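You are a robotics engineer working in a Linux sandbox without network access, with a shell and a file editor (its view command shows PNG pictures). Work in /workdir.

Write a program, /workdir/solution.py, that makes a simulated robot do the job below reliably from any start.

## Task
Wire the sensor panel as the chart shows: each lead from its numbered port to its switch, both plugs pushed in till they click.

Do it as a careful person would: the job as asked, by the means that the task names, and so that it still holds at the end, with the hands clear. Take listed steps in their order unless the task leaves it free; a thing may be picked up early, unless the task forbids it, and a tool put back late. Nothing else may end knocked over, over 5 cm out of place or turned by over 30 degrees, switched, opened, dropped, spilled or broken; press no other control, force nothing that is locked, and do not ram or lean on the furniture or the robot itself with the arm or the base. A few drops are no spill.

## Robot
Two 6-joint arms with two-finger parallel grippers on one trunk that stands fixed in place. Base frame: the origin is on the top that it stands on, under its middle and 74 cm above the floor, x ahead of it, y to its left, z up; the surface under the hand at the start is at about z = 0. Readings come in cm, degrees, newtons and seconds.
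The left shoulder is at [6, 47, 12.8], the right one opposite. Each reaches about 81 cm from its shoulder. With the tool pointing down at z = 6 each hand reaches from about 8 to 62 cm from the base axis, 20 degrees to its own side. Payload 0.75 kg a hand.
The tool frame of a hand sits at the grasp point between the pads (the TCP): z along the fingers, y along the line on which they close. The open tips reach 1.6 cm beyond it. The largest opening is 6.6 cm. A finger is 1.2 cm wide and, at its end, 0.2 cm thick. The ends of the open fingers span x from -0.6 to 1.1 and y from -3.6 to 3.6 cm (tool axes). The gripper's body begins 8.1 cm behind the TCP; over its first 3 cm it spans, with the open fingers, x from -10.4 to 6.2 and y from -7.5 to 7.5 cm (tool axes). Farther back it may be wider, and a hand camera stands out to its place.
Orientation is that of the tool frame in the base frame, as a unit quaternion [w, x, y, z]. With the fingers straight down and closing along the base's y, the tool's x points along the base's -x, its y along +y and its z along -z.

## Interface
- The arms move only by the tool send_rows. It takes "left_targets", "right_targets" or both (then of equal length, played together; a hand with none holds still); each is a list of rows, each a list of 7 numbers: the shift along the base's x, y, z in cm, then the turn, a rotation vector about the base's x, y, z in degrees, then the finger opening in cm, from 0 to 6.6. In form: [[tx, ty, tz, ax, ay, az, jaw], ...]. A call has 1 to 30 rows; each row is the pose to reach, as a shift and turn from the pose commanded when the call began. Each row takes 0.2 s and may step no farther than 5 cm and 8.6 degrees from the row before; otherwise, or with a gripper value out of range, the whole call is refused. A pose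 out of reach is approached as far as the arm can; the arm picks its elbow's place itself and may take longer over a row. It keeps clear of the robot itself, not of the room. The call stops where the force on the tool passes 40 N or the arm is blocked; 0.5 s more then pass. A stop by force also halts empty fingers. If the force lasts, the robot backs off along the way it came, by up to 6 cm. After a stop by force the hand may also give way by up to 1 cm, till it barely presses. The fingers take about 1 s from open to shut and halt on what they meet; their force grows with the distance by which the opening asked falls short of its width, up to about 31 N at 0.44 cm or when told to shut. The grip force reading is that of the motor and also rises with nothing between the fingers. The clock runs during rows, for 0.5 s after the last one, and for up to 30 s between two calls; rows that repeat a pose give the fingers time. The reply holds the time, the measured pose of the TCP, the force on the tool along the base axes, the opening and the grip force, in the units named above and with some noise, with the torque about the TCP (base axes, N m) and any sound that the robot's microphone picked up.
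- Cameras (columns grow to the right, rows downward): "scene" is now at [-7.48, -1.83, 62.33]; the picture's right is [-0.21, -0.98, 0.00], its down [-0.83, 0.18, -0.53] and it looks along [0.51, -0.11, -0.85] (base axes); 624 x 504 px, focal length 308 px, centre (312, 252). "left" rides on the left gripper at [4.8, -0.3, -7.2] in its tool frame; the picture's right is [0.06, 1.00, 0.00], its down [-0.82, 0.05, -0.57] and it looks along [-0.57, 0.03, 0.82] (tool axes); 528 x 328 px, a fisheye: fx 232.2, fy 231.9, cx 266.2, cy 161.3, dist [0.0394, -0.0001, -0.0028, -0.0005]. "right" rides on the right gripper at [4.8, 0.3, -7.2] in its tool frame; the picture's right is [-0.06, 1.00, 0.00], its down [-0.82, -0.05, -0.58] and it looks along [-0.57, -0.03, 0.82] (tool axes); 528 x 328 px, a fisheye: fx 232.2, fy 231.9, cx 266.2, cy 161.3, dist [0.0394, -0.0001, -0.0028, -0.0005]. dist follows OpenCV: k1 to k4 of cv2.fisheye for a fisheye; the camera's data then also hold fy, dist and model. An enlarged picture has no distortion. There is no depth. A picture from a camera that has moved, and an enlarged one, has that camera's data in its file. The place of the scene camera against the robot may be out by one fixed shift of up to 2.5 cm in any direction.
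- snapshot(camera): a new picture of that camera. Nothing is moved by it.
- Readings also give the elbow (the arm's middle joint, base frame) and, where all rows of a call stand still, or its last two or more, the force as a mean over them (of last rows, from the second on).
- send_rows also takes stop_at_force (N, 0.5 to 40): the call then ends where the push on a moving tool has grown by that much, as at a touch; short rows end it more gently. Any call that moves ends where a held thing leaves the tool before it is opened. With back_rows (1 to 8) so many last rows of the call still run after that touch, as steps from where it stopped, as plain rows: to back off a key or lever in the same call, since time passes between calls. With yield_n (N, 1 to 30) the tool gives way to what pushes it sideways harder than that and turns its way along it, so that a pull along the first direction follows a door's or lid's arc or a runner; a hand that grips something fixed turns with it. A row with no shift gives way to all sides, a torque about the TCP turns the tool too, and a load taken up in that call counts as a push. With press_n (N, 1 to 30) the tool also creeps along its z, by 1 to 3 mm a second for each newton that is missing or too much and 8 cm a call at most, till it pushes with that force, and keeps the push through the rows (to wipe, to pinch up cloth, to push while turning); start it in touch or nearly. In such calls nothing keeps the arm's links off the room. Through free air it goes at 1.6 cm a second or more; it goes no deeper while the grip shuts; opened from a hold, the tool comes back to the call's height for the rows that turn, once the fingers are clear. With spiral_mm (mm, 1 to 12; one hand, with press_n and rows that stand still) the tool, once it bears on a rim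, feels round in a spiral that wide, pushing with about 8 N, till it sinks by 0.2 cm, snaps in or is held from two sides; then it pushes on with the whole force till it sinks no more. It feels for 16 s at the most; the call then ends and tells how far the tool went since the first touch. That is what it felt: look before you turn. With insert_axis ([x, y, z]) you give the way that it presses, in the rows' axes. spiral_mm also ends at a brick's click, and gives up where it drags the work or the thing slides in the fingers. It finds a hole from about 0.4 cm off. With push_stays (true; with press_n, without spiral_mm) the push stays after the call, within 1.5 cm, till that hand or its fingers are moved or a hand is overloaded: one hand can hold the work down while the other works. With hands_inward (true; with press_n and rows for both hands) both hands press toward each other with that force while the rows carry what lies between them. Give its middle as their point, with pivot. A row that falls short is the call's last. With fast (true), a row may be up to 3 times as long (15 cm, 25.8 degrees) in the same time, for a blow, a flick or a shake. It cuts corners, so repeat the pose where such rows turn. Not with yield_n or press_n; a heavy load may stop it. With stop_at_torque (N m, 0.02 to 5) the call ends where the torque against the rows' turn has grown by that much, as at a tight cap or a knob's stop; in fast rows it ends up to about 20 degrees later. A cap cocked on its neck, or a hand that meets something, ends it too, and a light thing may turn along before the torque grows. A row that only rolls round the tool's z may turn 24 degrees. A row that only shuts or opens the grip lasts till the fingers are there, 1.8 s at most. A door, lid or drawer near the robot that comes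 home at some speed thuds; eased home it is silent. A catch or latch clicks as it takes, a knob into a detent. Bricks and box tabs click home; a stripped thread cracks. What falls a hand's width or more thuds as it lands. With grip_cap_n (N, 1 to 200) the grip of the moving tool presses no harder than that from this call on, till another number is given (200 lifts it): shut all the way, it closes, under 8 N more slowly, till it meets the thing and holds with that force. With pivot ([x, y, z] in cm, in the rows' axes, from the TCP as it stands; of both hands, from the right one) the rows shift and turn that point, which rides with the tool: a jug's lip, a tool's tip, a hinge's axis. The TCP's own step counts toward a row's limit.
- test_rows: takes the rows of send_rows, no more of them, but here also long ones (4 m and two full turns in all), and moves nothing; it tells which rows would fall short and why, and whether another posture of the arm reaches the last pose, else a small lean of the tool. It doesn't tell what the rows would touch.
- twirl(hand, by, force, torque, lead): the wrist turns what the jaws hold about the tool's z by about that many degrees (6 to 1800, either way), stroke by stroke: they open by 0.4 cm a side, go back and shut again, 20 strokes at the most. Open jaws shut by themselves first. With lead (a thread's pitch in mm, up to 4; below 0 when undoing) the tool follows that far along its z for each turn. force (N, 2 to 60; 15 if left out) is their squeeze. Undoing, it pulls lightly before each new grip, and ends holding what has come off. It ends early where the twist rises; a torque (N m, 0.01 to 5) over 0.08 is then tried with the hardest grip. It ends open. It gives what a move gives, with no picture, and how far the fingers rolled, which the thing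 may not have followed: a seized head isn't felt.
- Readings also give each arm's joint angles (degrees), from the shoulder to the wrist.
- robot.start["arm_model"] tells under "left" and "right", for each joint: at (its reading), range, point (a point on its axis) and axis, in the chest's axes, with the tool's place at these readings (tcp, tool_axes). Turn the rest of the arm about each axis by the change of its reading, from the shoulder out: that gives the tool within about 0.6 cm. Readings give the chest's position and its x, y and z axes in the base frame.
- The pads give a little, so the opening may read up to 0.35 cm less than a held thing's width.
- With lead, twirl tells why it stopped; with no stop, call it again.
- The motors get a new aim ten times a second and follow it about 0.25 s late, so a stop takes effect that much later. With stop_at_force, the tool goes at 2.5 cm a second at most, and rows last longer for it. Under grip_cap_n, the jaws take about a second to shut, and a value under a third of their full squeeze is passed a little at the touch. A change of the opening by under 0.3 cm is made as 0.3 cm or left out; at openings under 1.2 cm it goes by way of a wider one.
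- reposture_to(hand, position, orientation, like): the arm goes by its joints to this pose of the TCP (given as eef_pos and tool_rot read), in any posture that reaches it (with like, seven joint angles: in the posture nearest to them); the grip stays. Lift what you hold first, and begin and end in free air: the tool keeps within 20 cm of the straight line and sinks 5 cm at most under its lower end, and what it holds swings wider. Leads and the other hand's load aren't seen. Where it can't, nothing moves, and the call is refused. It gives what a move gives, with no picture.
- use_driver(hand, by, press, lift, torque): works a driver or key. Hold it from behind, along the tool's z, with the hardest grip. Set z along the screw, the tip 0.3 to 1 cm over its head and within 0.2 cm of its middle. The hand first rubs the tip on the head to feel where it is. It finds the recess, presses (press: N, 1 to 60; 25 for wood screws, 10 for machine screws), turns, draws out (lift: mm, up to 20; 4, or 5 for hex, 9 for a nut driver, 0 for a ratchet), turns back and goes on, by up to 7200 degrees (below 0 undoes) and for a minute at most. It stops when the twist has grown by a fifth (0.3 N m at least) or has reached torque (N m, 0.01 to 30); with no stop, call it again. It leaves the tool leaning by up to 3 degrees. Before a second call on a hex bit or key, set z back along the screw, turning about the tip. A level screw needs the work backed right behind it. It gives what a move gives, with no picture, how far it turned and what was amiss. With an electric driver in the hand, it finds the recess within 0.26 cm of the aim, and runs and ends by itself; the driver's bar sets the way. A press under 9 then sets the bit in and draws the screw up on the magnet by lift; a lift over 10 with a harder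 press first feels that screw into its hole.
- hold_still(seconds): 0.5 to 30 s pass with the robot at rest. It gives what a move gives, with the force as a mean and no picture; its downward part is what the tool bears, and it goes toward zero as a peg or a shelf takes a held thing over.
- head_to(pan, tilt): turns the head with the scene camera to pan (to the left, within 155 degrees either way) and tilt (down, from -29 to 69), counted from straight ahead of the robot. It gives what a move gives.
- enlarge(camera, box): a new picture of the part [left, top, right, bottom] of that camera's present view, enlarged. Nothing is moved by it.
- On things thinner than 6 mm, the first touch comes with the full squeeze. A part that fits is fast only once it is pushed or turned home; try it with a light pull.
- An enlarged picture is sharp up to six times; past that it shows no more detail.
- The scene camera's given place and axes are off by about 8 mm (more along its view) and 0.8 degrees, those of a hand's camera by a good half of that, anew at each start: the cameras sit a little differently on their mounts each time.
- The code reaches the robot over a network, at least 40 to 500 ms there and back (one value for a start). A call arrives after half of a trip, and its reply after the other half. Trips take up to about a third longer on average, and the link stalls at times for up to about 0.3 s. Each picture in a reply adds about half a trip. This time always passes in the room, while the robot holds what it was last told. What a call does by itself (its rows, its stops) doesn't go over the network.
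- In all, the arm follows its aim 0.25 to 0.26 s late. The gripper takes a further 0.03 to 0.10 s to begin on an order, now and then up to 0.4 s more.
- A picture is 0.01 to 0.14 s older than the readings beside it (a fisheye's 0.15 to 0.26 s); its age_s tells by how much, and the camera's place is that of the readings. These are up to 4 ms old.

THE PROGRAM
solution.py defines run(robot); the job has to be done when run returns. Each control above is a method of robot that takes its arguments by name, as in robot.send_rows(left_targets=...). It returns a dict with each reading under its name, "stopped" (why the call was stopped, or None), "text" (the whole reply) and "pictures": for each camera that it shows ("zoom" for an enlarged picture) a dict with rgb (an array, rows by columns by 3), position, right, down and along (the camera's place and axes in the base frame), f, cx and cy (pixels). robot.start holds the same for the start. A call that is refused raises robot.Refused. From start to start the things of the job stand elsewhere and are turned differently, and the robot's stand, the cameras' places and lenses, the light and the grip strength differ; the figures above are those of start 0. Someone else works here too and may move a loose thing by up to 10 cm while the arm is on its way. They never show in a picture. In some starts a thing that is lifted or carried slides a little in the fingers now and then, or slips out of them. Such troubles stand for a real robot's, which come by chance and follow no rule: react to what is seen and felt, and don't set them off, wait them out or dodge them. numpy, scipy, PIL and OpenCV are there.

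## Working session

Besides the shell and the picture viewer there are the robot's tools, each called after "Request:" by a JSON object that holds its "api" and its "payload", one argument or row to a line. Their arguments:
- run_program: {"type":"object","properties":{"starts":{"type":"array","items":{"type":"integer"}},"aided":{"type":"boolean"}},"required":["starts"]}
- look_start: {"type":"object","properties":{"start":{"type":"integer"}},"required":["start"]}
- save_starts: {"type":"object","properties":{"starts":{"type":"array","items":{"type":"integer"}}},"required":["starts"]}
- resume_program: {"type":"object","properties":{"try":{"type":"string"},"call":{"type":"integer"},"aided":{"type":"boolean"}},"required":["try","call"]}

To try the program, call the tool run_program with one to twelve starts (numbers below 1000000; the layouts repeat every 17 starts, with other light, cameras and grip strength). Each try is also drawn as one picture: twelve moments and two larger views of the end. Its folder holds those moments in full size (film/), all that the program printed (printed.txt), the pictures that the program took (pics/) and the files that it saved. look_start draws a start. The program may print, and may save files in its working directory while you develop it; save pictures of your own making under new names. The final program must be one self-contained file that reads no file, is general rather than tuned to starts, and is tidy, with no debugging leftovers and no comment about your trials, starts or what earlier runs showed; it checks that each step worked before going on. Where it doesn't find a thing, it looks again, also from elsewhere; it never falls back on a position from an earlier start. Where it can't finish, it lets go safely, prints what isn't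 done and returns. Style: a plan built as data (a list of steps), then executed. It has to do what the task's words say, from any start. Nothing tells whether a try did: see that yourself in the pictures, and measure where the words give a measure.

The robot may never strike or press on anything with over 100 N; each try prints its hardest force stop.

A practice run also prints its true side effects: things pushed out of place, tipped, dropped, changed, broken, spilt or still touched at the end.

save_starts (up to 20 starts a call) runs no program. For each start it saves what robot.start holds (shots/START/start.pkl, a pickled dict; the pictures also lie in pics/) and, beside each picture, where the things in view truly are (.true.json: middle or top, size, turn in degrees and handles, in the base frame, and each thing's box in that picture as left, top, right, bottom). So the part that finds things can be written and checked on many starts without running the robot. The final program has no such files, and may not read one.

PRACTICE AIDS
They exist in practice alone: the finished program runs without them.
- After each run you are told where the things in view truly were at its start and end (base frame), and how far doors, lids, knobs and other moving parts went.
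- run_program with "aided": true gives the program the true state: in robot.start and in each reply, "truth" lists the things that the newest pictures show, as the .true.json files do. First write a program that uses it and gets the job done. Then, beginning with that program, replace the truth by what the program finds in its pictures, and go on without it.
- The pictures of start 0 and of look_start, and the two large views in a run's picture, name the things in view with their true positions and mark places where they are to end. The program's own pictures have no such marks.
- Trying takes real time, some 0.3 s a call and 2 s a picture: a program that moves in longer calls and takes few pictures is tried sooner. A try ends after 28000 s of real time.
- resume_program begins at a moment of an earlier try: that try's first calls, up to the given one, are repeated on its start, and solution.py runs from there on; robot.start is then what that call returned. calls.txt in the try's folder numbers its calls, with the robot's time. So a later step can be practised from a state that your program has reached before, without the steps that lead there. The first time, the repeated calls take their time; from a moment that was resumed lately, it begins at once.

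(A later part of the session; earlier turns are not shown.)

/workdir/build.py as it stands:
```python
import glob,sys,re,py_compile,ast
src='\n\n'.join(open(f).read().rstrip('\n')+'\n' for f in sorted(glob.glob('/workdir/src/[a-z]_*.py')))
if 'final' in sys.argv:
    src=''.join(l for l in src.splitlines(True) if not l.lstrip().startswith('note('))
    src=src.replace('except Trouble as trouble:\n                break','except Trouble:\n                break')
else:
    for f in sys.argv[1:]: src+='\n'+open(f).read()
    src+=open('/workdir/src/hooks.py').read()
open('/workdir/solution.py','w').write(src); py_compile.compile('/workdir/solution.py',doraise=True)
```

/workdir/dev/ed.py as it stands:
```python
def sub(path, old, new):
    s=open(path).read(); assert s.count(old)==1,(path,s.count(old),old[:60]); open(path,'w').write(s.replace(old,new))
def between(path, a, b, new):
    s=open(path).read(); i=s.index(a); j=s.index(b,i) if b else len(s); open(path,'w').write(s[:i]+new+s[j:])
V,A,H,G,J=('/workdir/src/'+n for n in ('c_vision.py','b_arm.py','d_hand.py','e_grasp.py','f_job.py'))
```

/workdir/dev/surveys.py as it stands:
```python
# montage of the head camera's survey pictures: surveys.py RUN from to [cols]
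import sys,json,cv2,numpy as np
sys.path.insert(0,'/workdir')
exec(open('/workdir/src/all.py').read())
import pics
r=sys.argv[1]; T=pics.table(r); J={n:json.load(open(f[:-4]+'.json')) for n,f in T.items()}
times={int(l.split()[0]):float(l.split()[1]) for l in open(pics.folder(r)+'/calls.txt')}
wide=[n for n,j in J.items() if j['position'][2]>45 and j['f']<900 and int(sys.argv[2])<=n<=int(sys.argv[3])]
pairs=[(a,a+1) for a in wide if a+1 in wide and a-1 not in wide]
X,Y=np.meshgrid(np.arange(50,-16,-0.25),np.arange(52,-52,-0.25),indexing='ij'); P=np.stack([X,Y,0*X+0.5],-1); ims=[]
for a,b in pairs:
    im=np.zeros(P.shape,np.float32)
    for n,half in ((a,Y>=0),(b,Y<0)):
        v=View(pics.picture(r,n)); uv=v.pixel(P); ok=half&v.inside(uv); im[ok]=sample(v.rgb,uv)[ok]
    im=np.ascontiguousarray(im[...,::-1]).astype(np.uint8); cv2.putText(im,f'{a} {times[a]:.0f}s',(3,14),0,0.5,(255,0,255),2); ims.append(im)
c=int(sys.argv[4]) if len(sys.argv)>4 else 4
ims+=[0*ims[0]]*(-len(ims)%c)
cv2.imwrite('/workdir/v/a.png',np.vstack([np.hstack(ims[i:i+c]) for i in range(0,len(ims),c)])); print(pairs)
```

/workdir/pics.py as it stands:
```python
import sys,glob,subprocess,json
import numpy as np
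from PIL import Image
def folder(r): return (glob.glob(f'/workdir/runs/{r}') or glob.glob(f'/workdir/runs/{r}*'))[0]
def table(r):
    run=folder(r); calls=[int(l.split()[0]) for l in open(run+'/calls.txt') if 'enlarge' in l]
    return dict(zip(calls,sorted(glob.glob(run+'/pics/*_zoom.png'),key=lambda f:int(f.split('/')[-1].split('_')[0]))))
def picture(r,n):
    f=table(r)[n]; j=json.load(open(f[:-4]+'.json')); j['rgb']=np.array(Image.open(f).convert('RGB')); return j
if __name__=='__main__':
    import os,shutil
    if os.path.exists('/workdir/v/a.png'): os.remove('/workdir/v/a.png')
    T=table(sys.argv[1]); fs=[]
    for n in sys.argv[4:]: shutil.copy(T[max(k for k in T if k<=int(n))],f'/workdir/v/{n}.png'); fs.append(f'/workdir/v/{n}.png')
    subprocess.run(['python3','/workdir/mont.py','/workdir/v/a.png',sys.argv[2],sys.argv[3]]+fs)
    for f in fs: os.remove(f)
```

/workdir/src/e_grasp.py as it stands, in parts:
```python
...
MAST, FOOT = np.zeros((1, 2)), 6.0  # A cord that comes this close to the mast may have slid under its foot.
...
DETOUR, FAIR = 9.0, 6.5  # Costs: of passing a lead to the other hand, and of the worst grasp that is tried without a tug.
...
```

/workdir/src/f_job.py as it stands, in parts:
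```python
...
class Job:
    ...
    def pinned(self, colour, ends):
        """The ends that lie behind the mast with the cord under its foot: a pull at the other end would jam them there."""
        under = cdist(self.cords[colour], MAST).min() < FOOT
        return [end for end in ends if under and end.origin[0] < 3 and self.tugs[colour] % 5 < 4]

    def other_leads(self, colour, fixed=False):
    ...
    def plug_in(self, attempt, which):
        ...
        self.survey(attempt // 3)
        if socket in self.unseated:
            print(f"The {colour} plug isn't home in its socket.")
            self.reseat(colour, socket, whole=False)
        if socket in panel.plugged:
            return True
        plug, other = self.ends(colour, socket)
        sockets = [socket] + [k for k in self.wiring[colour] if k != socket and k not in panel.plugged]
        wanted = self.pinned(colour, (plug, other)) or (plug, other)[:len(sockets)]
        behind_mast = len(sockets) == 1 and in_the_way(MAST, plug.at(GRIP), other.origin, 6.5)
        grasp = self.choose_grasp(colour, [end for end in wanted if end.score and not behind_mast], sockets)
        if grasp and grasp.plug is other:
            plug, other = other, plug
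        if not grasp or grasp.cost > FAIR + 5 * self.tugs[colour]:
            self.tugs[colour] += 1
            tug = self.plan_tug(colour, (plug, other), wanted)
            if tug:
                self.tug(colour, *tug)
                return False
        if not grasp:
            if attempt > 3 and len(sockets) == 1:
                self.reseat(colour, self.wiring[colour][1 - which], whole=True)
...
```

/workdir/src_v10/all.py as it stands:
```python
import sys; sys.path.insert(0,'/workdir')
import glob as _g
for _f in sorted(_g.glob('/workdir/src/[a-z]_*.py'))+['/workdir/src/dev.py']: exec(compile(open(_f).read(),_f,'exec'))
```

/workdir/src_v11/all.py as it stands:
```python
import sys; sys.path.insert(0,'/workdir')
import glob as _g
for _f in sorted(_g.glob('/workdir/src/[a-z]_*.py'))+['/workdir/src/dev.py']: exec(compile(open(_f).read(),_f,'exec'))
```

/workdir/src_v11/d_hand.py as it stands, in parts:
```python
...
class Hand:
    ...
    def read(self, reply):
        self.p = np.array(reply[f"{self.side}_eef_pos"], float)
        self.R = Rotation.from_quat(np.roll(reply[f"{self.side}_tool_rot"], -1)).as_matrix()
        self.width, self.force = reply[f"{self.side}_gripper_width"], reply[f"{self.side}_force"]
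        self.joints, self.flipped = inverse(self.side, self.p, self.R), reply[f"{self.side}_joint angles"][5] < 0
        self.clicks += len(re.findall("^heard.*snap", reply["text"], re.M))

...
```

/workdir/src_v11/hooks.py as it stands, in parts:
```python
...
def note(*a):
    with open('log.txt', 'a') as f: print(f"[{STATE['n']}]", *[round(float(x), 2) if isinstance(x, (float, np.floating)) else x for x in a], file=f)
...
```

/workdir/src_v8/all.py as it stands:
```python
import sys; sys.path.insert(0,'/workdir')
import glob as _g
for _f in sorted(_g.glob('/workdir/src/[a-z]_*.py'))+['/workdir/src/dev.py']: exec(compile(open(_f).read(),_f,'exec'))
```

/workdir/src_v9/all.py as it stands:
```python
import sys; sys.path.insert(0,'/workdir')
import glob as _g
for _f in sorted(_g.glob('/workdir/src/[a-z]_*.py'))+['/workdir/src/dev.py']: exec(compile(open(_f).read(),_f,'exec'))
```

```bash
cd /workdir && grep -v "== plug" runs/066_start14/log.txt | sed 's/hand would fall short//; s/the arm would meet the robot.s//; s/no clear posture.*//' | grep -v "\*\*" | cut -c1-110 | head -90; grep "\*\*" runs/066_start14/log.txt | sed 's/[0-9.-]\+/#/g' | cut -c1-130 | sort | uniq -c | sort -rn | head -5
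```

```text
[2] STATE 31 0
[3]       reach True left [ 5.34 13.09  1.64] 96 32 28 0 4.9 4.66
[3]    PICK left [ 5.24 13.21  0.7 ] 32 28 0 4.9
[3] STATE 31 4
[4]       reach True left [ 5.34 13.09  1.64] 96 32 28 0 4.9 4.66
[4]    PICK left [ 5.24 13.21  0.7 ] 32 28 0 4.9
[4] STATE 414 0
[5]       reach False left [-6.91  9.3   1.79] 126 -20 22 -15 15.8 4.34
[6]       reach True left [-6.39  9.68  1.79] 126 20 22 15 15.9 4.24
[7]       reach True right [ 5.64 -8.08  1.62] 129 0 35 0 0.5 6.28
[8]       reach True right [ 6.63 -9.74  1.64] 115 0 28 0 0.0 6.42
[9]       reach True right [ 4.33 -6.64  1.57] 124 0 42 0 2.7 6.15
[10]       reach True right [ 6.72 -9.66  1.68] -65 -10 12 -8 4.2 4.9
[11]       reach True left [-3.7   6.32  1.78] -52 0 35 -15 12.2 4.36
[11]    TUG left [-3.67  5.82  0.7 ] 12.2 to [ 8.97 15.51  2.78]
[11] STATE 414 4
[12]       reach False left [-6.91  9.3   1.79] 126 -20 22 -15 15.8 4.34
[13]       reach True left [-6.39  9.68  1.79] 126 20 22 15 15.9 4.24
[13]    PICK left [-6.67  9.51  0.7 ] 20 22 15 15.9
[13] STATE 460 0
[14]       reach True left [-8.08 13.3   1.73] 123 10 22 8 12.0 4.86
[15]       reach True left [-4.74  7.64  1.62] -60 0 35 0 7.2 5.45
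[15]    TUG left [-4.6  7.4  0.7] 7.2 to [ 8.86 21.24  2.62]
[15] STATE 460 4
[16]       reach True right [ 12.62 -29.16   1.74] -79 0 28 -8 0.8 18.73
[16]    PICK right [ 12.52 -29.4    0.7 ] 0 28 -8 0.8
[16] STATE 490 0
[17]       reach True right [-3.93 -9.91  1.74] -122 -10 12 -15 12.4 4.7
[18]       reach False left [6.84 2.34 1.57] -161 0 42 0 6.2 5.46
[19]       reach True right [6.84 2.34 1.57] -161 0 42 0 6.2 5.46
[20]       reach True left [14.27  0.07  1.64] 161 0 28 0 0.0 8.53
[21]       reach True right [14.27  0.07  1.64] 161 0 28 0 0.0 8.53
[22]       reach True left [14.08  0.29  1.73] -19 0 22 -8 1.2 5.12
[23]       reach True right [14.08  0.29  1.73] -19 0 22 -8 1.2 5.12
[24]       reach True left [14.36  3.43  1.64] -170 0 28 0 0.0 9.48
[25]       reach True right [14.36  3.43  1.64] -170 0 28 0 0.0 9.48
[26]       reach True left [14.32  3.42  1.58] 10 0 12 0 2.6 6.62
[27]       reach True right [14.32  3.42  1.58] 10 0 12 0 2.6 6.62
[28]       reach True left [7.08 2.43 1.4 ] 19 0 -24 0 30.6 4.67
[29]       reach True right [7.08 2.43 1.4 ] 19 0 -24 0 30.6 4.67
[29]    TUG right [6.47 2.22 0.7 ] 30.6 to [ 15.61 -26.79   2.4 ]
[29] STATE 490 4
[30]       reach False left [8.52 4.48 1.62] 130 10 35 0 1.1 5.39
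[31]       reach False left [8.43 4.56 1.64] 130 10 28 0 1.1 4.87
[32]       reach False left [8.57 4.63 1.74] 130 10 28 8 1.2 5.46
[33]       reach False left [8.48 4.45 1.62] 130 0 35 0 1.2 4.51
[34]       reach False left [8.56 4.59 1.74] 130 0 28 8 1.6 4.82
[35]       reach False left [8.48 4.71 1.73] 130 10 22 8 1.7 5.07
[36]       reach False left [8.67 4.54 1.72] 130 10 35 8 1.7 5.92
[37]       reach False left [8.44 4.58 1.64] 130 20 28 0 1.7 5.78
[38]       reach False right [8.52 4.48 1.62] 130 10 35 0 1.1 5.39
[39]       reach False right [8.43 4.56 1.64] 130 10 28 0 1.1 4.87
[40]       reach False right [8.57 4.63 1.74] 130 10 28 8 1.2 5.46
[41]       reach False right [8.48 4.45 1.62] 130 0 35 0 1.2 4.51
[42]       reach False right [8.56 4.59 1.74] 130 0 28 8 1.2 4.82
[43]       reach False right [8.64 4.48 1.72] 130 0 35 8 1.3 5.2
[44]       reach False right [8.48 4.71 1.73] 130 10 22 8 1.7 5.07
[45]       reach False right [8.67 4.54 1.72] 130 10 35 8 1.7 5.92
[46]       reach True right [-3.93 -9.91  1.74] -122 -10 12 -15 12.4 4.7
[46]    PICK right [-4.08 -9.66  0.7 ] -10 12 -15 12.4
[46] STATE 961 0
[47]       reach True right [-4.45 -9.48  1.74] -128 -10 12 -15 12.7 4.78
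[48]       reach True left [13.55  5.95  1.64] -163 0 28 0 0.0 9.46
[49]       reach True left [13.29  6.03  1.73] 17 -10 22 -8 1.7 4.96
[50]       reach True right [13.29  6.03  1.73] 17 -10 22 -8 1.7 4.96
[51]       reach True right [13.54  5.79  1.73] -163 0 22 -8 1.2 8.01
[52]       reach True left [13.69  2.02  1.64] 174 0 28 0 0.0 8.23
[53]       reach True right [13.69  2.02  1.64] 174 0 28 0 0.0 8.23
[54]       reach True left [13.47  2.2   1.73] -6 -10 22 -8 1.6 5.61
[55]       reach True right [13.47  2.2   1.73] -6 -10 22 -8 1.6 5.61
[55]    TUG left [13.4  5.9  0.7] 1.7 to [24.89  7.13  2.73]
[55] STATE 961 4
[56]       reach False left [6.25 4.73 1.62] 153 10 35 0 13.7 4.06
[57]       reach False left [6.37 4.84 1.72] 153 10 35 8 13.9 4.59
[58]       reach False left [6.24 4.88 1.74] 153 10 28 8 13.9 4.59
[59]       reach False left [6.37 4.77 1.72] 153 0 35 8 14.0 4.27
[60]       reach False left [6.35 4.95 1.8 ] 153 0 28 15 14.2 4.35
[61]       reach False left [6.22 4.92 1.74] 153 20 28 8 14.4 5.06
[62]       reach False left [6.49 4.88 1.78] 153 0 35 15 14.5 4.37
[63]       reach False right [6.25 4.73 1.62] 153 10 35 0 13.7 4.06
[64]       reach False right [6.37 4.84 1.72] 153 10 35 8 13.9 4.59
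[65]       reach False right [6.24 4.88 1.74] 153 10 28 8 13.9 4.59
[66]       reach False right [6.37 4.77 1.72] 153 0 35 8 14.0 4.27
[67]       reach False right [6.35 4.95 1.8 ] 153 0 28 15 14.2 4.35
[68]       reach False right [6.22 4.92 1.74] 153 20 28 8 14.4 5.06
[69]       reach False right [6.49 4.88 1.78] 153 0 35 15 14.5 4.37
[70]       reach True right [-4.45 -9.48  1.74] -128 -10 12 -15 12.7 4.78
[70]    PICK right [-4.58 -9.23  0.7 ] -10 12 -15 12.7
[70] end t 7.3
     14 [#]    ** ["right hand would fall short: row #, # (row #: the arm would meet the robot's body; short by # cm and # degrees; no cle
     11 [#]    ** ["left hand would fall short: row #, # (row #: the arm would meet the robot's body; short by # cm and # degrees; no clea
      2 [#]    ** ["left hand would fall short: row #, #, # (row #: the arm would meet the robot's body; short by # cm and # degrees; no c
      2 [#]    ** ["left hand would fall short: row #, #, # (row #: the arm would meet the robot's body; short by # cm and # degrees; anot
      2 [#]    ** ["left hand would fall short: row # (row #: the arm would meet the robot's body; short by # cm and # degrees; no clear p
```

```bash
cd /workdir && cat > /tmp/e2.py <<'EOF'
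exec(open('dev/ed.py').read())
sub(J,'''        """The ends that lie behind the mast with the cord under its foot: a pull at the other end would jam them there."""
        under = cdist(self.cords[colour], MAST).min() < FOOT
        return [end for end in ends if under and end.origin[0] < 3 and self.tugs[colour] % 5 < 4]
''','''        """The ends that lie behind the mast with the cord under its foot: a pull at the other end would jam them there."""
        under = cdist(self.cords[colour], MAST).min() < FOOT
        return [end for end in ends if under and end.origin[0] < 3]
''')
sub(J,'''        wanted = self.pinned(colour, (plug, other)) or (plug, other)[:len(sockets)]
''','''        pinned = self.pinned(colour, (plug, other)) if len(sockets) > 1 and self.tugs[colour] < 4 else []
        wanted = pinned or (plug, other)[:len(sockets)]
        note("wanted", len(pinned), len(wanted))
''')
sub(J,'''grasp.cost > FAIR + 5 * self.tugs[colour]:''','''grasp.cost > FAIR + 5 * self.tugs[colour] + 10 * bool(pinned):''')
EOF
python3 /tmp/e2.py && python3 build.py && python3 -c "
print([s for s in range(310,420) if s%17==14],[s for s in range(310,420) if s%17==9],[s for s in range(310,420) if s%17==0])"
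```

```text
[320, 337, 354, 371, 388, 405] [315, 332, 349, 366, 383, 400, 417] [323, 340, 357, 374, 391, 408]
```

Request:
{"api": "run_program", "payload": {
  "starts": [320,337,354,371,388,405,315,332,349,323,340,357],
  "aided": true
}}

```text
start 320: the program ran to its end; ended at 1047 s after 786 calls; force stops 1, the hardest at 40 N; side effects: none; picture: runs/067_start320/film.png
truly, at the start (base frame, cm): orange lead middle [19.8, 1.3, 0.3]; orange plug middle [19.6, 25.8, 0.7], turned 4.0 degrees; orange plug middle [19.8, -23.2, 0.7], turned 177.0 degrees; green lead middle [29.7, -13.4, 0.4]; green plug middle [27.8, 10.9, 0.7], turned 180.0 degrees; green plug middle [31.8, -37.7, 0.7], turned 6.0 degrees; yellow lead middle [8.6, -10.0, 0.3]; yellow plug middle [6.0, 14.3, 0.7], turned 9.0 degrees; yellow plug middle [11.0, -34.4, 0.7], turned -178.0 degrees; purple lead middle [29.7, 1.5, 0.3]; purple plug middle [29.9, 26.0, 0.7], turned 2.0 degrees; purple plug middle [28.9, -22.9, 0.7], turned 175.0 degrees; blue lead middle [15.8, -7.0, 0.3]; blue plug middle [15.1, 17.5, 0.7], turned 178.0 degrees; blue plug middle [16.8, -31.5, 0.7], turned 5.0 degrees; wiring chart middle [55.9, -0.5, 17.3], turned -78.0 degrees
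truly, at the end (base frame, cm): orange lead middle [20.6, 9.0, 2.5]; orange plug middle [32.8, 12.0, 5.0], turned 97.0 degrees; orange plug middle [32.8, 3.4, 5.0], turned -91.0 degrees; green lead middle [20.8, -10.7, 2.3]; green plug middle [32.8, -22.0, 4.9], turned 88.0 degrees; green plug middle [32.8, 0.1, 5.0], turned 90.0 degrees; yellow lead middle [21.0, 8.9, 2.3]; yellow plug middle [32.8, 20.0, 5.0], turned -86.0 degrees; yellow plug middle [32.8, -3.3, 5.0], turned -91.0 degrees; purple lead middle [22.2, -25.4, 3.4]; purple plug middle [32.8, -10.1, 5.0], turned -90.0 degrees; purple plug middle [32.8, -37.0, 5.0], turned 92.0 degrees; blue lead middle [20.4, -20.6, 2.7]; blue plug middle [32.8, -29.5, 5.0], turned 80.0 degrees; blue plug middle [32.8, -13.5, 5.0], turned 90.0 degrees
plug_in: stopped in row 3 (right hand): the force on the tool passed its limit at 40 N (the readings are from after the stop); the commanded pose is now the measured one
plug_in: another lead lies across the purple plug
plug_in: another lead lies across the blue plug
plug_in: the blue plug isn't where it was
plug_in: the fingers didn't close on the orange plug alone
plug_in: another lead lies across the orange plug
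All leads are plugged in as the chart shows.

start 337: the program ran to its end; ended at 741 s after 606 calls; force stops 0; side effects: none; picture: runs/067_start337/film.png
truly, at the start (base frame, cm): orange lead middle [19.8, 1.4, 0.3]; orange plug middle [19.6, 25.8, 0.7], turned 4.0 degrees; orange plug middle [19.8, -23.1, 0.7], turned 177.0 degrees; green lead middle [29.7, -13.4, 0.4]; green plug middle [27.8, 10.9, 0.7], turned 180.0 degrees; green plug middle [31.9, -37.7, 0.7], turned 6.0 degrees; yellow lead middle [8.6, -10.0, 0.3]; yellow plug middle [6.0, 14.3, 0.7], turned 9.0 degrees; yellow plug middle [11.0, -34.4, 0.7], turned -178.0 degrees; purple lead middle [29.7, 1.6, 0.3]; purple plug middle [29.9, 26.0, 0.7], turned 2.0 degrees; purple plug middle [28.9, -22.9, 0.7], turned 175.0 degrees; blue lead middle [15.8, -7.0, 0.3]; blue plug middle [15.1, 17.5, 0.7], turned 179.0 degrees; blue plug middle [16.8, -31.5, 0.7], turned 5.0 degrees; wiring chart middle [55.9, -0.5, 17.3], turned -78.0 degrees
truly, at the end (base frame, cm): orange lead middle [20.0, 9.0, 2.6]; orange plug middle [32.8, 12.0, 5.0], turned 88.0 degrees; orange plug middle [32.8, 3.5, 5.0], turned -90.0 degrees; green lead middle [20.9, -10.1, 2.2]; green plug middle [32.8, -22.0, 4.9], turned 87.0 degrees; green plug middle [32.8, 0.1, 5.0], turned 92.0 degrees; yellow lead middle [21.2, 9.2, 2.3]; yellow plug middle [32.7, 20.0, 5.0], turned -86.0 degrees; yellow plug middle [32.8, -3.3, 5.0], turned -91.0 degrees; purple lead middle [21.6, -24.1, 2.7]; purple plug middle [32.8, -10.1, 5.0], turned -90.0 degrees; purple plug middle [32.7, -37.0, 5.0], turned 92.0 degrees; blue lead middle [20.1, -21.3, 2.8]; blue plug middle [32.7, -29.5, 4.9], turned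 81.0 degrees; blue plug middle [32.8, -13.5, 5.0], turned 89.0 degrees
plug_in: the fingers missed the orange cord
All leads are plugged in as the chart shows.

start 354: the program ran to its end; ended at 907 s after 577 calls; force stops 0; side effects: none; picture: runs/067_start354/film.png
truly, at the start (base frame, cm): orange lead middle [19.8, 1.3, 0.3]; orange plug middle [19.6, 25.8, 0.7], turned 4.0 degrees; orange plug middle [19.8, -23.2, 0.7], turned 177.0 degrees; green lead middle [29.7, -13.4, 0.4]; green plug middle [27.8, 10.9, 0.7], turned 180.0 degrees; green plug middle [31.8, -37.7, 0.7], turned 6.0 degrees; yellow lead middle [8.6, -10.0, 0.3]; yellow plug middle [6.0, 14.3, 0.7], turned 9.0 degrees; yellow plug middle [11.0, -34.4, 0.7], turned -178.0 degrees; purple lead middle [29.7, 1.5, 0.3]; purple plug middle [29.9, 26.0, 0.7], turned 2.0 degrees; purple plug middle [28.9, -22.9, 0.7], turned 175.0 degrees; blue lead middle [15.8, -7.0, 0.3]; blue plug middle [15.1, 17.5, 0.7], turned 178.0 degrees; blue plug middle [16.8, -31.5, 0.7], turned 5.0 degrees; wiring chart middle [55.9, -0.5, 17.3], turned -78.0 degrees
truly, at the end (base frame, cm): orange lead middle [20.0, 8.7, 2.6]; orange plug middle [32.8, 12.0, 5.0], turned 87.0 degrees; orange plug middle [32.8, 3.5, 5.0], turned -90.0 degrees; green lead middle [20.9, -11.2, 2.2]; green plug middle [32.8, -22.0, 5.0], turned -88.0 degrees; green plug middle [32.8, 0.1, 5.0], turned 92.0 degrees; yellow lead middle [21.1, 8.9, 2.2]; yellow plug middle [32.8, 20.0, 5.0], turned -88.0 degrees; yellow plug middle [32.8, -3.3, 5.0], turned -92.0 degrees; purple lead middle [22.2, -24.9, 3.1]; purple plug middle [32.8, -10.1, 5.0], turned 92.0 degrees; purple plug middle [32.8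, -37.0, 5.0], turned -91.0 degrees; blue lead middle [20.1, -22.2, 3.3]; blue plug middle [32.8, -13.5, 5.0], turned 90.0 degrees; blue plug middle [32.8, -29.5, 5.0], turned -89.0 degrees
All leads are plugged in as the chart shows.

start 371: the program ran to its end; ended at 900 s after 606 calls; force stops 0; side effects: none; picture: runs/067_start371/film.png
truly, at the start (base frame, cm): orange lead middle [19.8, 1.4, 0.3]; orange plug middle [19.6, 25.8, 0.7], turned 4.0 degrees; orange plug middle [19.8, -23.1, 0.7], turned 177.0 degrees; green lead middle [29.7, -13.4, 0.4]; green plug middle [27.8, 10.9, 0.7], turned 180.0 degrees; green plug middle [31.9, -37.7, 0.7], turned 6.0 degrees; yellow lead middle [8.6, -10.0, 0.3]; yellow plug middle [6.0, 14.3, 0.7], turned 9.0 degrees; yellow plug middle [11.0, -34.4, 0.7], turned -178.0 degrees; purple lead middle [29.7, 1.6, 0.3]; purple plug middle [29.9, 26.0, 0.7], turned 2.0 degrees; purple plug middle [28.9, -22.9, 0.7], turned 175.0 degrees; blue lead middle [15.8, -7.0, 0.3]; blue plug middle [15.1, 17.5, 0.7], turned 179.0 degrees; blue plug middle [16.8, -31.5, 0.7], turned 5.0 degrees; wiring chart middle [55.9, -0.5, 17.3], turned -78.0 degrees
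truly, at the end (base frame, cm): orange lead middle [20.1, 8.8, 2.6]; orange plug middle [32.8, 12.0, 5.0], turned 86.0 degrees; orange plug middle [32.8, 3.5, 5.1], turned -79.0 degrees; green lead middle [20.9, -11.6, 2.4]; green plug middle [32.8, -22.0, 5.0], turned 89.0 degrees; green plug middle [32.8, 0.1, 5.0], turned 91.0 degrees; yellow lead middle [21.1, 9.1, 2.3]; yellow plug middle [32.8, 20.0, 5.0], turned -86.0 degrees; yellow plug middle [32.8, -3.3, 5.0], turned -89.0 degrees; purple lead middle [21.7, -23.8, 2.6]; purple plug middle [32.8, -10.1, 5.0], turned -89.0 degrees; purple plug middle [32.7, -37.0, 5.0], turned 95.0 degrees; blue lead middle [20.1, -21.9, 3.2]; blue plug middle [32.8, -13.5, 5.0], turned -93.0 degrees; blue plug middle [32.8, -29.5, 5.0], turned -92.0 degrees
All leads are plugged in as the chart shows.

start 388: the program ran to its end; ended at 1145 s after 705 calls; force stops 1, the hardest at 46 N; side effects: none; picture: runs/067_start388/film.png
truly, at the start (base frame, cm): orange lead middle [19.8, 1.3, 0.3]; orange plug middle [19.6, 25.8, 0.7], turned 4.0 degrees; orange plug middle [19.8, -23.2, 0.7], turned 177.0 degrees; green lead middle [29.7, -13.4, 0.4]; green plug middle [27.8, 10.9, 0.7], turned 180.0 degrees; green plug middle [31.8, -37.7, 0.7], turned 6.0 degrees; yellow lead middle [8.6, -10.0, 0.3]; yellow plug middle [6.0, 14.3, 0.7], turned 9.0 degrees; yellow plug middle [11.0, -34.4, 0.7], turned -178.0 degrees; purple lead middle [29.7, 1.5, 0.3]; purple plug middle [29.9, 26.0, 0.7], turned 2.0 degrees; purple plug middle [28.9, -22.9, 0.7], turned 175.0 degrees; blue lead middle [15.8, -7.0, 0.3]; blue plug middle [15.1, 17.5, 0.7], turned 178.0 degrees; blue plug middle [16.8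, -31.5, 0.7], turned 5.0 degrees; wiring chart middle [55.9, -0.5, 17.3], turned -78.0 degrees
truly, at the end (base frame, cm): orange lead middle [21.0, 5.9, 5.6]; orange plug middle [32.8, 12.0, 5.0], turned 72.0 degrees; orange plug middle [32.8, 3.5, 5.0], turned -91.0 degrees; green lead middle [20.9, -11.5, 2.5]; green plug middle [32.8, -22.0, 5.0], turned 89.0 degrees; green plug middle [32.8, 0.1, 5.0], turned -86.0 degrees; yellow lead middle [21.1, 8.9, 2.2]; yellow plug middle [32.8, 20.0, 5.0], turned -88.0 degrees; yellow plug middle [32.8, -3.3, 5.0], turned -92.0 degrees; purple lead middle [21.8, -24.8, 3.9]; purple plug middle [32.8, -10.1, 5.0], turned -89.0 degrees; purple plug middle [32.8, -37.0, 5.0], turned 95.0 degrees; blue lead middle [20.5, -23.1, 3.3]; blue plug middle [32.8, -29.5, 5.0], turned 90.0 degrees; blue plug middle [32.8, -13.5, 5.1], turned -89.0 degrees
plug_in: another lead came up with the blue plug
plug_in: another lead lies across the blue plug
plug_in: stopped in row 4 (right hand): the force on the tool passed its limit at 46 N (the readings are from after the stop); the commanded pose is now the measured one
All leads are plugged in as the chart shows.

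start 405: the program ran to its end; ended at 1165 s after 809 calls; force stops 0; side effects: none; picture: runs/067_start405/film.png
truly, at the start (base frame, cm): orange lead middle [19.8, 1.3, 0.3]; orange plug middle [19.6, 25.8, 0.7], turned 4.0 degrees; orange plug middle [19.8, -23.2, 0.7], turned 177.0 degrees; green lead middle [29.7, -13.4, 0.4]; green plug middle [27.8, 10.9, 0.7], turned 180.0 degrees; green plug middle [31.8, -37.7, 0.7], turned 6.0 degrees; yellow lead middle [8.6, -10.0, 0.3]; yellow plug middle [6.0, 14.3, 0.7], turned 9.0 degrees; yellow plug middle [11.0, -34.4, 0.7], turned -178.0 degrees; purple lead middle [29.7, 1.5, 0.3]; purple plug middle [29.9, 26.0, 0.7], turned 2.0 degrees; purple plug middle [28.9, -22.9, 0.7], turned 175.0 degrees; blue lead middle [15.8, -7.0, 0.3]; blue plug middle [15.1, 17.5, 0.7], turned 178.0 degrees; blue plug middle [16.8, -31.5, 0.7], turned 5.0 degrees; wiring chart middle [55.9, -0.5, 17.3], turned -78.0 degrees
truly, at the end (base frame, cm): orange lead middle [20.5, 9.7, 2.3]; orange plug middle [32.8, 12.0, 5.0], turned -88.0 degrees; orange plug middle [32.8, 3.5, 5.0], turned 89.0 degrees; green lead middle [20.9, -11.6, 2.5]; green plug middle [32.8, -22.0, 5.0], turned 89.0 degrees; green plug middle [32.8, 0.1, 5.0], turned 89.0 degrees; yellow lead middle [21.0, 8.4, 2.3]; yellow plug middle [32.7, 20.0, 5.0], turned -85.0 degrees; yellow plug middle [32.8, -3.3, 5.0], turned -91.0 degrees; purple lead middle [21.7, -23.6, 2.4]; purple plug middle [32.8, -10.1, 4.9], turned 89.0 degrees; purple plug middle [32.7, -37.0, 5.0], turned 91.0 degrees; blue lead middle [20.1, -21.9, 2.7]; blue plug middle [32.8, -13.5, 5.0], turned -90.0 degrees; blue plug middle [32.7, -29.5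, 5.0], turned -91.0 degrees
plug_in: another lead lies across the purple plug
plug_in: another lead lies across the blue plug
plug_in: another lead lies across the blue plug
plug_in: the fingers missed the blue cord
plug_in: the fingers missed the blue cord
plug_in: the blue lead can't be taken where it lies
All leads are plugged in as the chart shows.

start 315: the program ran to its end; ended at 757 s after 578 calls; force stops 0; side effects: none; picture: runs/067_start315/film.png
truly, at the start (base frame, cm): orange lead middle [17.4, 8.9, 0.3]; orange plug middle [14.9, 33.3, 0.7], turned 9.0 degrees; orange plug middle [19.6, -15.5, 0.7], turned -178.0 degrees; green lead middle [24.8, 6.5, 0.4]; green plug middle [21.0, 30.7, 0.7], turned -172.0 degrees; green plug middle [27.9, -17.8, 0.7], turned 11.0 degrees; yellow lead middle [10.5, 5.7, 0.3]; yellow plug middle [10.5, 30.2, 0.7], turned 3.0 degrees; yellow plug middle [10.3, -18.8, 0.7], turned 176.0 degrees; purple lead middle [25.5, -3.8, 0.3]; purple plug middle [20.6, 19.7, 0.7], turned 3.0 degrees; purple plug middle [31.5, -27.1, 0.7], turned -179.0 degrees; blue lead middle [17.6, -12.6, 0.3]; blue plug middle [14.2, 11.6, 0.7], turned -175.0 degrees; blue plug middle [21.2, -36.9, 0.7], turned 12.0 degrees; wiring chart middle [53.2, -1.0, 17.3], turned -94.0 degrees
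truly, at the end (base frame, cm): orange lead middle [20.1, 13.8, 2.4]; orange plug middle [32.8, 17.0, 5.0], turned -92.0 degrees; orange plug middle [32.8, 8.5, 5.0], turned -91.0 degrees; green lead middle [20.8, -5.8, 2.5]; green plug middle [32.8, 5.1, 5.0], turned 51.0 degrees; green plug middle [32.8, -17.0, 5.0], turned -89.0 degrees; yellow lead middle [21.0, 14.2, 2.9]; yellow plug middle [32.8, 25.0, 5.0], turned -91.0 degrees; yellow plug middle [32.8, 1.7, 5.0], turned -92.0 degrees; purple lead middle [21.6, -18.4, 2.4]; purple plug middle [32.8, -32.0, 5.0], turned -90.0 degrees; purple plug middle [32.8, -5.1, 5.0], turned 91.0 degrees; blue lead middle [20.2, -17.2, 2.8]; blue plug middle [32.8, -8.5, 5.0], turned -89.0 degrees; blue plug middle [32.8, -24.5, 5.0], turned -122.0 degrees
plug_in: another lead lies across the orange plug
All leads are plugged in as the chart shows.

start 332: the program ran to its end; ended at 818 s after 548 calls; force stops 0; side effects: none; picture: runs/067_start332/film.png
truly, at the start (base frame, cm): orange lead middle [17.4, 8.9, 0.3]; orange plug middle [14.9, 33.3, 0.7], turned 9.0 degrees; orange plug middle [19.6, -15.5, 0.7], turned -178.0 degrees; green lead middle [24.8, 6.5, 0.4]; green plug middle [21.0, 30.7, 0.7], turned -172.0 degrees; green plug middle [27.9, -17.8, 0.7], turned 11.0 degrees; yellow lead middle [10.5, 5.7, 0.3]; yellow plug middle [10.5, 30.2, 0.7], turned 3.0 degrees; yellow plug middle [10.3, -18.8, 0.7], turned 176.0 degrees; purple lead middle [25.5, -3.8, 0.3]; purple plug middle [20.6, 19.7, 0.7], turned 3.0 degrees; purple plug middle [31.5, -27.1, 0.7], turned -179.0 degrees; blue lead middle [17.6, -12.6, 0.3]; blue plug middle [14.2, 11.6, 0.7], turned -175.0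 degrees; blue plug middle [21.2, -36.9, 0.7], turned 12.0 degrees; wiring chart middle [53.2, -1.0, 17.3], turned -94.0 degrees
truly, at the end (base frame, cm): orange lead middle [20.3, 13.9, 2.4]; orange plug middle [32.8, 17.0, 5.0], turned -89.0 degrees; orange plug middle [32.8, 8.5, 5.0], turned 89.0 degrees; green lead middle [20.8, -5.5, 2.4]; green plug middle [32.8, 5.1, 5.0], turned -88.0 degrees; green plug middle [32.8, -17.0, 5.0], turned -98.0 degrees; yellow lead middle [21.1, 13.9, 2.2]; yellow plug middle [32.8, 25.0, 5.0], turned -89.0 degrees; yellow plug middle [32.8, 1.7, 4.9], turned -91.0 degrees; purple lead middle [21.8, -18.4, 2.3]; purple plug middle [32.8, -32.0, 5.0], turned -90.0 degrees; purple plug middle [32.8, -5.1, 5.0], turned -99.0 degrees; blue lead middle [20.2, -16.5, 2.8]; blue plug middle [32.8, -8.5, 5.0], turned -90.0 degrees; blue plug middle [32.8, -24.5, 5.0], turned -90.0 degrees
All leads are plugged in as the chart shows.

start 349: the program ran to its end; ended at 894 s after 704 calls; force stops 0; side effects: none; picture: runs/067_start349/film.png
truly, at the start (base frame, cm): orange lead middle [17.3, 8.9, 0.3]; orange plug middle [14.9, 33.3, 0.7], turned 9.0 degrees; orange plug middle [19.6, -15.4, 0.7], turned -178.0 degrees; green lead middle [24.8, 6.5, 0.4]; green plug middle [21.0, 30.7, 0.7], turned -172.0 degrees; green plug middle [27.9, -17.8, 0.7], turned 11.0 degrees; yellow lead middle [10.5, 5.7, 0.3]; yellow plug middle [10.5, 30.2, 0.7], turned 3.0 degrees; yellow plug middle [10.4, -18.8, 0.7], turned 176.0 degrees; purple lead middle [25.5, -3.8, 0.3]; purple plug middle [20.5, 19.7, 0.7], turned 3.0 degrees; purple plug middle [31.5, -27.1, 0.7], turned -179.0 degrees; blue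 lead middle [17.6, -12.6, 0.3]; blue plug middle [14.2, 11.6, 0.7], turned -175.0 degrees; blue plug middle [21.2, -36.9, 0.7], turned 12.0 degrees; wiring chart middle [53.2, -0.9, 17.3], turned -94.0 degrees
truly, at the end (base frame, cm): orange lead middle [20.1, 14.1, 2.4]; orange plug middle [32.8, 17.0, 5.0], turned -90.0 degrees; orange plug middle [32.8, 8.5, 5.0], turned -91.0 degrees; green lead middle [21.0, -6.9, 2.9]; green plug middle [32.8, 5.1, 5.0], turned 87.0 degrees; green plug middle [32.8, -17.0, 5.0], turned -91.0 degrees; yellow lead middle [21.0, 13.9, 2.4]; yellow plug middle [32.8, 25.0, 5.0], turned -89.0 degrees; yellow plug middle [32.8, 1.7, 5.0], turned -93.0 degrees; purple lead middle [21.7, -18.4, 2.2]; purple plug middle [32.8, -32.0, 5.0], turned -87.0 degrees; purple plug middle [32.8, -5.1, 4.9], turned 99.0 degrees; blue lead middle [22.0, -12.7, 3.3]; blue plug middle [32.8, -8.5, 5.0], turned -90.0 degrees; blue plug middle [32.8, -24.5, 5.0], turned -85.0 degrees
plug_in: another lead lies across the blue plug
plug_in: the blue plug has moved
plug_in: the blue plug has moved
All leads are plugged in as the chart shows.

start 323: the program ran to its end; ended at 868 s after 621 calls; force stops 0; side effects: none; picture: runs/067_start323/film.png
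truly, at the start (base frame, cm): orange lead middle [31.7, 1.1, 0.4]; orange plug middle [31.0, 25.5, 0.7], turned 3.0 degrees; orange plug middle [31.8, -23.3, 0.7], turned 173.0 degrees; green lead middle [33.5, -15.9, 0.4]; green plug middle [35.5, 8.3, 0.7], turned 167.0 degrees; green plug middle [33.7, -40.3, 0.7], turned 1.0 degrees; yellow lead middle [11.3, -6.5, 0.3]; yellow plug middle [14.0, 17.8, 0.7], turned -3.0 degrees; yellow plug middle [8.3, -30.9, 0.7], turned 170.0 degrees; purple lead middle [25.6, -20.5, 0.3]; purple plug middle [27.1, 3.9, 0.7], turned 0.0 degrees; purple plug middle [23.8, -45.0, 0.7], turned 173.0 degrees; blue lead middle [19.4, -1.1, 0.3]; blue plug middle [20.3, 23.4, 0.7], turned 175.0 degrees; blue plug middle [18.8, -25.6, 0.7], turned 2.0 degrees; wiring chart middle [57.8, -16.1, 17.3], turned -93.0 degrees
truly, at the end (base frame, cm): orange lead middle [25.0, 2.4, 2.4]; orange plug middle [37.8, 7.0, 5.0], turned -87.0 degrees; orange plug middle [37.8, -1.5, 5.0], turned -90.0 degrees; green lead middle [25.9, -15.8, 2.3]; green plug middle [37.8, -4.9, 5.0], turned -89.0 degrees; green plug middle [37.8, -27.0, 5.0], turned 91.0 degrees; yellow lead middle [25.9, 4.0, 2.9]; yellow plug middle [37.8, 15.0, 4.9], turned -83.0 degrees; yellow plug middle [37.8, -8.3, 5.0], turned -90.0 degrees; purple lead middle [26.8, -29.1, 2.8]; purple plug middle [37.8, -42.0, 5.0], turned 90.0 degrees; purple plug middle [37.8, -15.1, 5.0], turned -90.0 degrees; blue lead middle [25.3, -27.4, 2.9]; blue plug middle [37.7, -18.5, 5.0], turned 90.0 degrees; blue plug middle [37.7, -34.5, 5.1], turned -97.0 degrees
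plug_in: another lead lies across the purple plug
All leads are plugged in as the chart shows.

start 340: the program ran to its end; ended at 1048 s after 653 calls; force stops 0; side effects: none; picture: runs/067_start340/film.png
truly, at the start (base frame, cm): orange lead middle [31.7, 1.1, 0.4]; orange plug middle [31.0, 25.5, 0.7], turned 3.0 degrees; orange plug middle [31.8, -23.3, 0.7], turned 173.0 degrees; green lead middle [33.5, -15.9, 0.4]; green plug middle [35.5, 8.3, 0.7], turned 167.0 degrees; green plug middle [33.7, -40.3, 0.7], turned 1.0 degrees; yellow lead middle [11.3, -6.5, 0.3]; yellow plug middle [14.0, 17.8, 0.7], turned -3.0 degrees; yellow plug middle [8.3, -30.9, 0.7], turned 170.0 degrees; purple lead middle [25.6, -20.5, 0.3]; purple plug middle [27.1, 3.9, 0.7], turned 0.0 degrees; purple plug middle [23.8, -45.0, 0.7], turned 173.0 degrees; blue lead middle [19.4, -1.1, 0.3]; blue plug middle [20.3, 23.4, 0.7], turned 175.0 degrees; blue plug middle [18.8, -25.6, 0.7], turned 2.0 degrees; wiring chart middle [57.8, -16.0, 17.3], turned -93.0 degrees
truly, at the end (base frame, cm): orange lead middle [25.2, 5.0, 3.1]; orange plug middle [37.8, 7.0, 5.0], turned 90.0 degrees; orange plug middle [37.8, -1.5, 5.0], turned -91.0 degrees; green lead middle [26.5, -17.7, 2.8]; green plug middle [37.8, -4.9, 5.0], turned 87.0 degrees; green plug middle [37.7, -27.0, 5.0], turned 91.0 degrees; yellow lead middle [26.2, 4.2, 2.4]; yellow plug middle [37.8, -8.3, 5.0], turned -90.0 degrees; yellow plug middle [37.8, 15.0, 5.0], turned -97.0 degrees; purple lead middle [26.4, -28.9, 3.0]; purple plug middle [37.8, -15.1, 4.9], turned -91.0 degrees; purple plug middle [37.8, -42.0, 5.0], turned 93.0 degrees; blue lead middle [25.3,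 -27.0, 2.8]; blue plug middle [37.8, -18.5, 5.0], turned 89.0 degrees; blue plug middle [37.8, -34.5, 5.0], turned 90.0 degrees
plug_in: the pin or the socket can't be seen well
All leads are plugged in as the chart shows.

start 357: the program ran to its end; ended at 1024 s after 648 calls; force stops 0; side effects: none; picture: runs/067_start357/film.png
truly, at the start (base frame, cm): orange lead middle [31.7, 1.1, 0.4]; orange plug middle [31.0, 25.5, 0.7], turned 3.0 degrees; orange plug middle [31.8, -23.3, 0.7], turned 173.0 degrees; green lead middle [33.5, -15.9, 0.4]; green plug middle [35.5, 8.3, 0.7], turned 167.0 degrees; green plug middle [33.7, -40.3, 0.7], turned 1.0 degrees; yellow lead middle [11.3, -6.5, 0.3]; yellow plug middle [14.0, 17.8, 0.7], turned -3.0 degrees; yellow plug middle [8.3, -30.9, 0.7], turned 170.0 degrees; purple lead middle [25.6, -20.5, 0.3]; purple plug middle [27.1, 3.9, 0.7], turned 0.0 degrees; purple plug middle [23.8, -45.0, 0.7], turned 173.0 degrees; blue lead middle [19.4, -1.1, 0.3]; blue plug middle [20.3, 23.4, 0.7], turned 175.0 degrees; blue plug middle [18.8, -25.6, 0.7], turned 2.0 degrees; wiring chart middle [57.8, -16.1, 17.3], turned -93.0 degrees
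truly, at the end (base frame, cm): orange lead middle [25.0, 2.3, 2.9]; orange plug middle [37.8, 7.0, 5.0], turned -93.0 degrees; orange plug middle [37.8, -1.5, 5.0], turned -89.0 degrees; green lead middle [26.0, -15.3, 2.2]; green plug middle [37.8, -4.9, 5.0], turned 84.0 degrees; green plug middle [37.8, -27.0, 4.9], turned 92.0 degrees; yellow lead middle [32.6, -0.4, 4.6]; yellow plug middle [37.8, -8.3, 5.0], turned 89.0 degrees; yellow plug middle [37.8, 15.0, 5.0], turned 91.0 degrees; purple lead middle [26.6, -29.0, 2.6]; purple plug middle [37.8, -15.1, 5.0], turned -89.0 degrees; purple plug middle [37.8, -42.0, 5.0], turned 104.0 degrees; blue lead middle [25.3, -26.3, 2.5]; blue plug middle [37.8, -18.5, 5.0], turned 80.0 degrees; blue plug middle [37.8, -34.5, 5.0], turned 94.0 degrees
plug_in: the left arm fell short
let_go: the left arm fell short
plug_in: the left arm fell short
All leads are plugged in as the chart shows.
```

```bash
cd /workdir && for r in 320 388 357; do echo "=== $r"; grep -vE "place |touch|ring|calibrate|seat|hold |== " runs/067_start$r/log.txt | grep -B7 -m1 -E "\*\* .*(stopped|out of reach)" | cut -c1-210; done; echo; grep -E "survey|pick|tug|lay|!!" runs/067_start405/log.txt | grep -B8 -A5 "can't be taken" | cut -c1-170; grep -c "wanted [12]" runs/067_*/log.txt | tr '\n' ' '
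```

```text
=== 320
[209] survey {'o': [(18, 25, 93, 0.99), (18, -24, -85, 0.96)], 'b': [(16, -33, -87, 1.0), (17, 16, 83, 0.98)], 'p': [(29, 25, 92, 0.98), (21, -22, -105, 0.83)]}
[209] ranks {'o': [0.0, 0.0, 15.2], 'b': [0.0, 0.0, 17.0], 'p': [0.0, 0.0, 8.9]}
[214] survey {'o': [(18, 25, 93, 0.99), (18, -24, -85, 0.96)], 'b': [(16, -33, -87, 1.0), (17, 16, 83, 0.97)], 'p': [(29, 25, 93, 0.97), (21, -22, -105, 0.83)]}
[214] wanted 0 2
[226] tug purple [ 22.8 -15.8   0.7] 73 right 0 22 0 gap 10.9 to [20.98 -9.05  2.63]
[231]    cord [ 0.5  -0.16  0.  ] [ 0.62 -0.19  0.  ]
[237]    shut 0.33 [-0.86  0.12  0.32]
[238]    ** ['stopped in row 3 (right hand): the force on the tool passed its limit at 40 N (the readings are from after the stop); the commanded pose is now the measured one']
=== 388
[429] survey {'o': [(18, 24, 88, 0.97), (20, -23, -79, 0.75)], 'b': [(26, -36, -33, 0.97), (15, 1, 52, 0.85)]}
[429] wanted 0 2
[430] pick blue right -10 28 0 7.4 gap 8.1
[433]    seen [ 27.03 -36.14   0.89] -35 0 1.0 0.82 shift [0.39 0.6  0.  ]
[436]    seen [ 27.05 -36.15   0.83] -35 0 0.81
[438]    down [0.01 0.07 0.09] z 1.86
[439]    shut 0.0 [-0.02  0.11  0.05]
[441]    ** ['stopped in row 4 (right hand): the force on the tool passed its limit at 46 N (the readings are from after the stop); the commanded pose is now the measured one']
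=== 357
[248]    ** ["left hand would fall short: row 20, 21, 22, 23, 24 (row 20: the arm would meet the robot's body; short by 1.3 cm and 3.0 degrees; another posture of the arm reaches the last pose)"]
[249]    ** ["left hand would fall short: row 23, 24, 25, 26, 27 (row 23: the arm would meet the robot's body; short by 1.2 cm and 3.0 degrees; another posture of the arm reaches the last pose)"]
[250] pick yellow left -10 22 -8 14.6 gap 49.4
[254]    seen [-12.15  11.95   1.5 ] 126 2 1.0 0.87 shift [-0.48 -0.14  0.  ]
[257]    seen [-12.04  11.82   1.48] 126 2 0.78
[259]    down [-0.04  0.07  0.15] z 2.61
[260]    shut 1.29 [0.02 0.08 0.1 ]
[261]    ** ["left hand out of reach, approached as far as the arm can: row 2 (row 2: the arm would meet the robot's body; short by 1.5 cm and 0.0 degrees)"]

[487] !! another lead lies across the blue plug
[496] survey {'o': [(17, 23, 96, 0.99), (21, -24, -77, 0.98)], 'b': [(18, -21, 116, 0.85)]}
[499] tug blue [ 20.36 -25.64   0.7 ] -67 right 0 28 0 gap 13.6 to [ 20.94 -30.85   2.64]
[509] !! the fingers missed the blue cord
[519] survey {'o': [(18, 22, 94, 0.98), (21, -24, -71, 0.98)], 'b': [(18, -21, 119, 0.87)]}
[522] tug blue [ 20.5  -25.45   0.7 ] -66 right 0 28 0 gap 13.4 to [ 20.93 -30.85   2.64]
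[532] !! the fingers missed the blue cord
[544] survey {'o': [(17, 23, 89, 0.98), (22, -24, -71, 0.93)]}
[544] !! the blue lead can't be taken where it lies
[549] survey {'o': [(17, 23, 88, 0.98), (22, -24, -69, 0.93)]}
[550] pick blue right 0 28 0 1.0 gap 2.4
[596] survey {'o': [(18, 23, 92, 0.99), (18, -25, -89, 0.98)], 'b': [(18, -14, 69, 0.99)]}
[597] pick blue right 0 22 0 3.2 gap 15.9
[608] lay [ 13.08 -21.54   1.89] 120
runs/067_start315/log.txt:1 runs/067_start320/log.txt:0 runs/067_start323/log.txt:0 runs/067_start332/log.txt:0 runs/067_start337/log.txt:0 runs/067_start340/log.txt:2 runs/067_start349/log.txt:0 runs/067_start354/log.txt:0 runs/067_start357/log.txt:1 runs/067_start371/log.txt:0 runs/067_start388/log.txt:0 runs/067_start405/log.txt:0 
```

```bash
cd /workdir && grep -vE "touch|ring|calibrate|seat|hold |== " runs/067_start357/log.txt | awk -F'[][]' '$2>=236 && $2<=330' | grep -vE "would fall|place|push|held|socket" | cut -c1-190 | head -40; echo; awk -F'[][]' '$2>=229 && $2<=238' runs/067_start320/log.txt | cut -c1-150; awk -F'[][]' '$2>=435 && $2<=442' runs/067_start388/log.txt | cut -c1-150; python3 dev/surveys.py 067_start357 150 420 4
```

```text
[242] survey {'y': [(4, -32, -86, 0.99), (-11, 11, 121, 0.78)], 'b': [(19, 24, 90, 0.99), (21, -22, -82, 0.88)], 'p': [(24, -43, -88, 0.97), (25, 3, 75, 0.96)]}
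[242] ranks {'y': [0.0, -12.3, 42.2], 'b': [0.0, 0.0, 18.4], 'p': [0.0, 0.0, 13.3]}
[246] survey {'y': [(4, -32, -85, 0.99), (-11, 11, 121, 0.78)], 'b': [(19, 24, 90, 0.99), (21, -22, -82, 0.88)], 'p': [(24, -43, -88, 0.97), (25, 3, 76, 0.96)]}
[246] wanted 1 1
[250] pick yellow left -10 22 -8 14.6 gap 49.4
[254]    seen [-12.15  11.95   1.5 ] 126 2 1.0 0.87 shift [-0.48 -0.14  0.  ]
[257]    seen [-12.04  11.82   1.48] 126 2 0.78
[259]    down [-0.04  0.07  0.15] z 2.61
[260]    shut 1.29 [0.02 0.08 0.1 ]
[261]    ** ["left hand out of reach, approached as far as the arm can: row 2 (row 2: the arm would meet the robot's body; short by 1.5 cm and 0.0 degrees)"]
[261] !! the left arm fell short
[266]    ** ["left hand out of reach, approached as far as the arm can: row 3 (row 3: the arm would meet the robot's body; short by 1.0 cm and 0.0 degrees)"]
[266] !! the left arm fell short
[279] survey {'y': [(4, -32, -91, 0.99)], 'b': [(19, 24, 90, 0.99), (21, -22, -82, 0.88)], 'p': [(24, -43, -88, 0.97), (25, 3, 76, 0.96)]}
[279] wanted 0 2
[280] pick yellow right -10 35 15 4.7 gap 34.2
[284]    seen [  2.82 -33.7    0.67] -93 -1 1.0 0.86 shift [-1.12 -0.43  0.  ]
[287]    seen [  2.94 -33.93   0.53] -93 -1 0.85
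[289]    down [-0.09  0.1   0.22] z 1.86
[290]    shut 1.29 [0.07 0.1  0.05]
[292]    advance [  2.88 -31.87  12.32]
[293] lay [17.62 -8.71  1.82] -135
[304] survey {'y': [(19, -10, -116, 0.97), (-11, 12, 10, 0.75)], 'b': [(19, 24, 90, 0.99), (21, -22, -82, 0.89)], 'p': [(24, -43, -87, 0.97), (25, 3, 76, 0.96)]}
[304] wanted 0 2
[325] tug yellow [5.82 8.13 0.7 ] 167 left 0 28 0 gap 32.6 to [17.16 26.96  2.64]
[330]    ** ["left hand out of reach, approached as far as the arm can: row 3 (row 3: the arm would meet the robot's body; short by 0.8 cm and 0.0 degrees)"]
[330] !! the left arm fell short

[230]    place [ 0.12 -0.06 -0.12] [ 0.45  0.01 -0.04] sag [ 1.1   0.15 -1.01 -3.33 -0.48  4.05]
[231]    cord [ 0.5  -0.16  0.  ] [ 0.62 -0.19  0.  ]
[231]    hold [ 0.  -1.3  2. ]
[232]    place [0.05 0.08 0.1 ] [ 0.09 -0.08 -0.15] sag [ 1.08  0.18 -0.94 -3.22 -0.5   3.86]
[234]    touch 0.2 0.07 3.1
[235]    touch 0.4 -0.01 3.5
[236]    touch 0.6 0.14 11.5
[237]    shut 0.33 [-0.86  0.12  0.32]
[238]    ** ['stopped in row 3 (right hand): the force on the tool passed its limit at 40 N (the readings are from after the stop); the commanded pose
[238] !! stopped in row 3 (right hand): the force on the tool passed its limit at 40 N (the readings are from after the stop); the commanded pose is n
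[435]    place [-0.07 -0.03 -0.04] [ 0.06 -0.27 -0.2 ] sag [-0.77 -0.15 -0.93  0.77 -0.56 -0.99]
[436]    seen [ 27.05 -36.15   0.83] -35 0 0.81
[436]    hold [ 0.   -1.3   2.95]
[437]    place [ 0.13 -0.01  0.02] [-0.11  0.11 -0.05] sag [-0.61 -0.24 -0.8   0.75 -0.59 -0.81]
[438]    down [0.01 0.07 0.09] z 1.86
[439]    shut 0.0 [-0.02  0.11  0.05]
[441]    ** ['stopped in row 4 (right hand): the force on the tool passed its limit at 46 N (the readings are from after the stop); the commanded pose
[441] !! stopped in row 4 (right hand): the force on the tool passed its limit at 46 N (the readings are from after the stop); the commanded pose is n
[(165, 166), (197, 198), (239, 240), (243, 244), (276, 277), (301, 302), (338, 339), (387, 388)]
```

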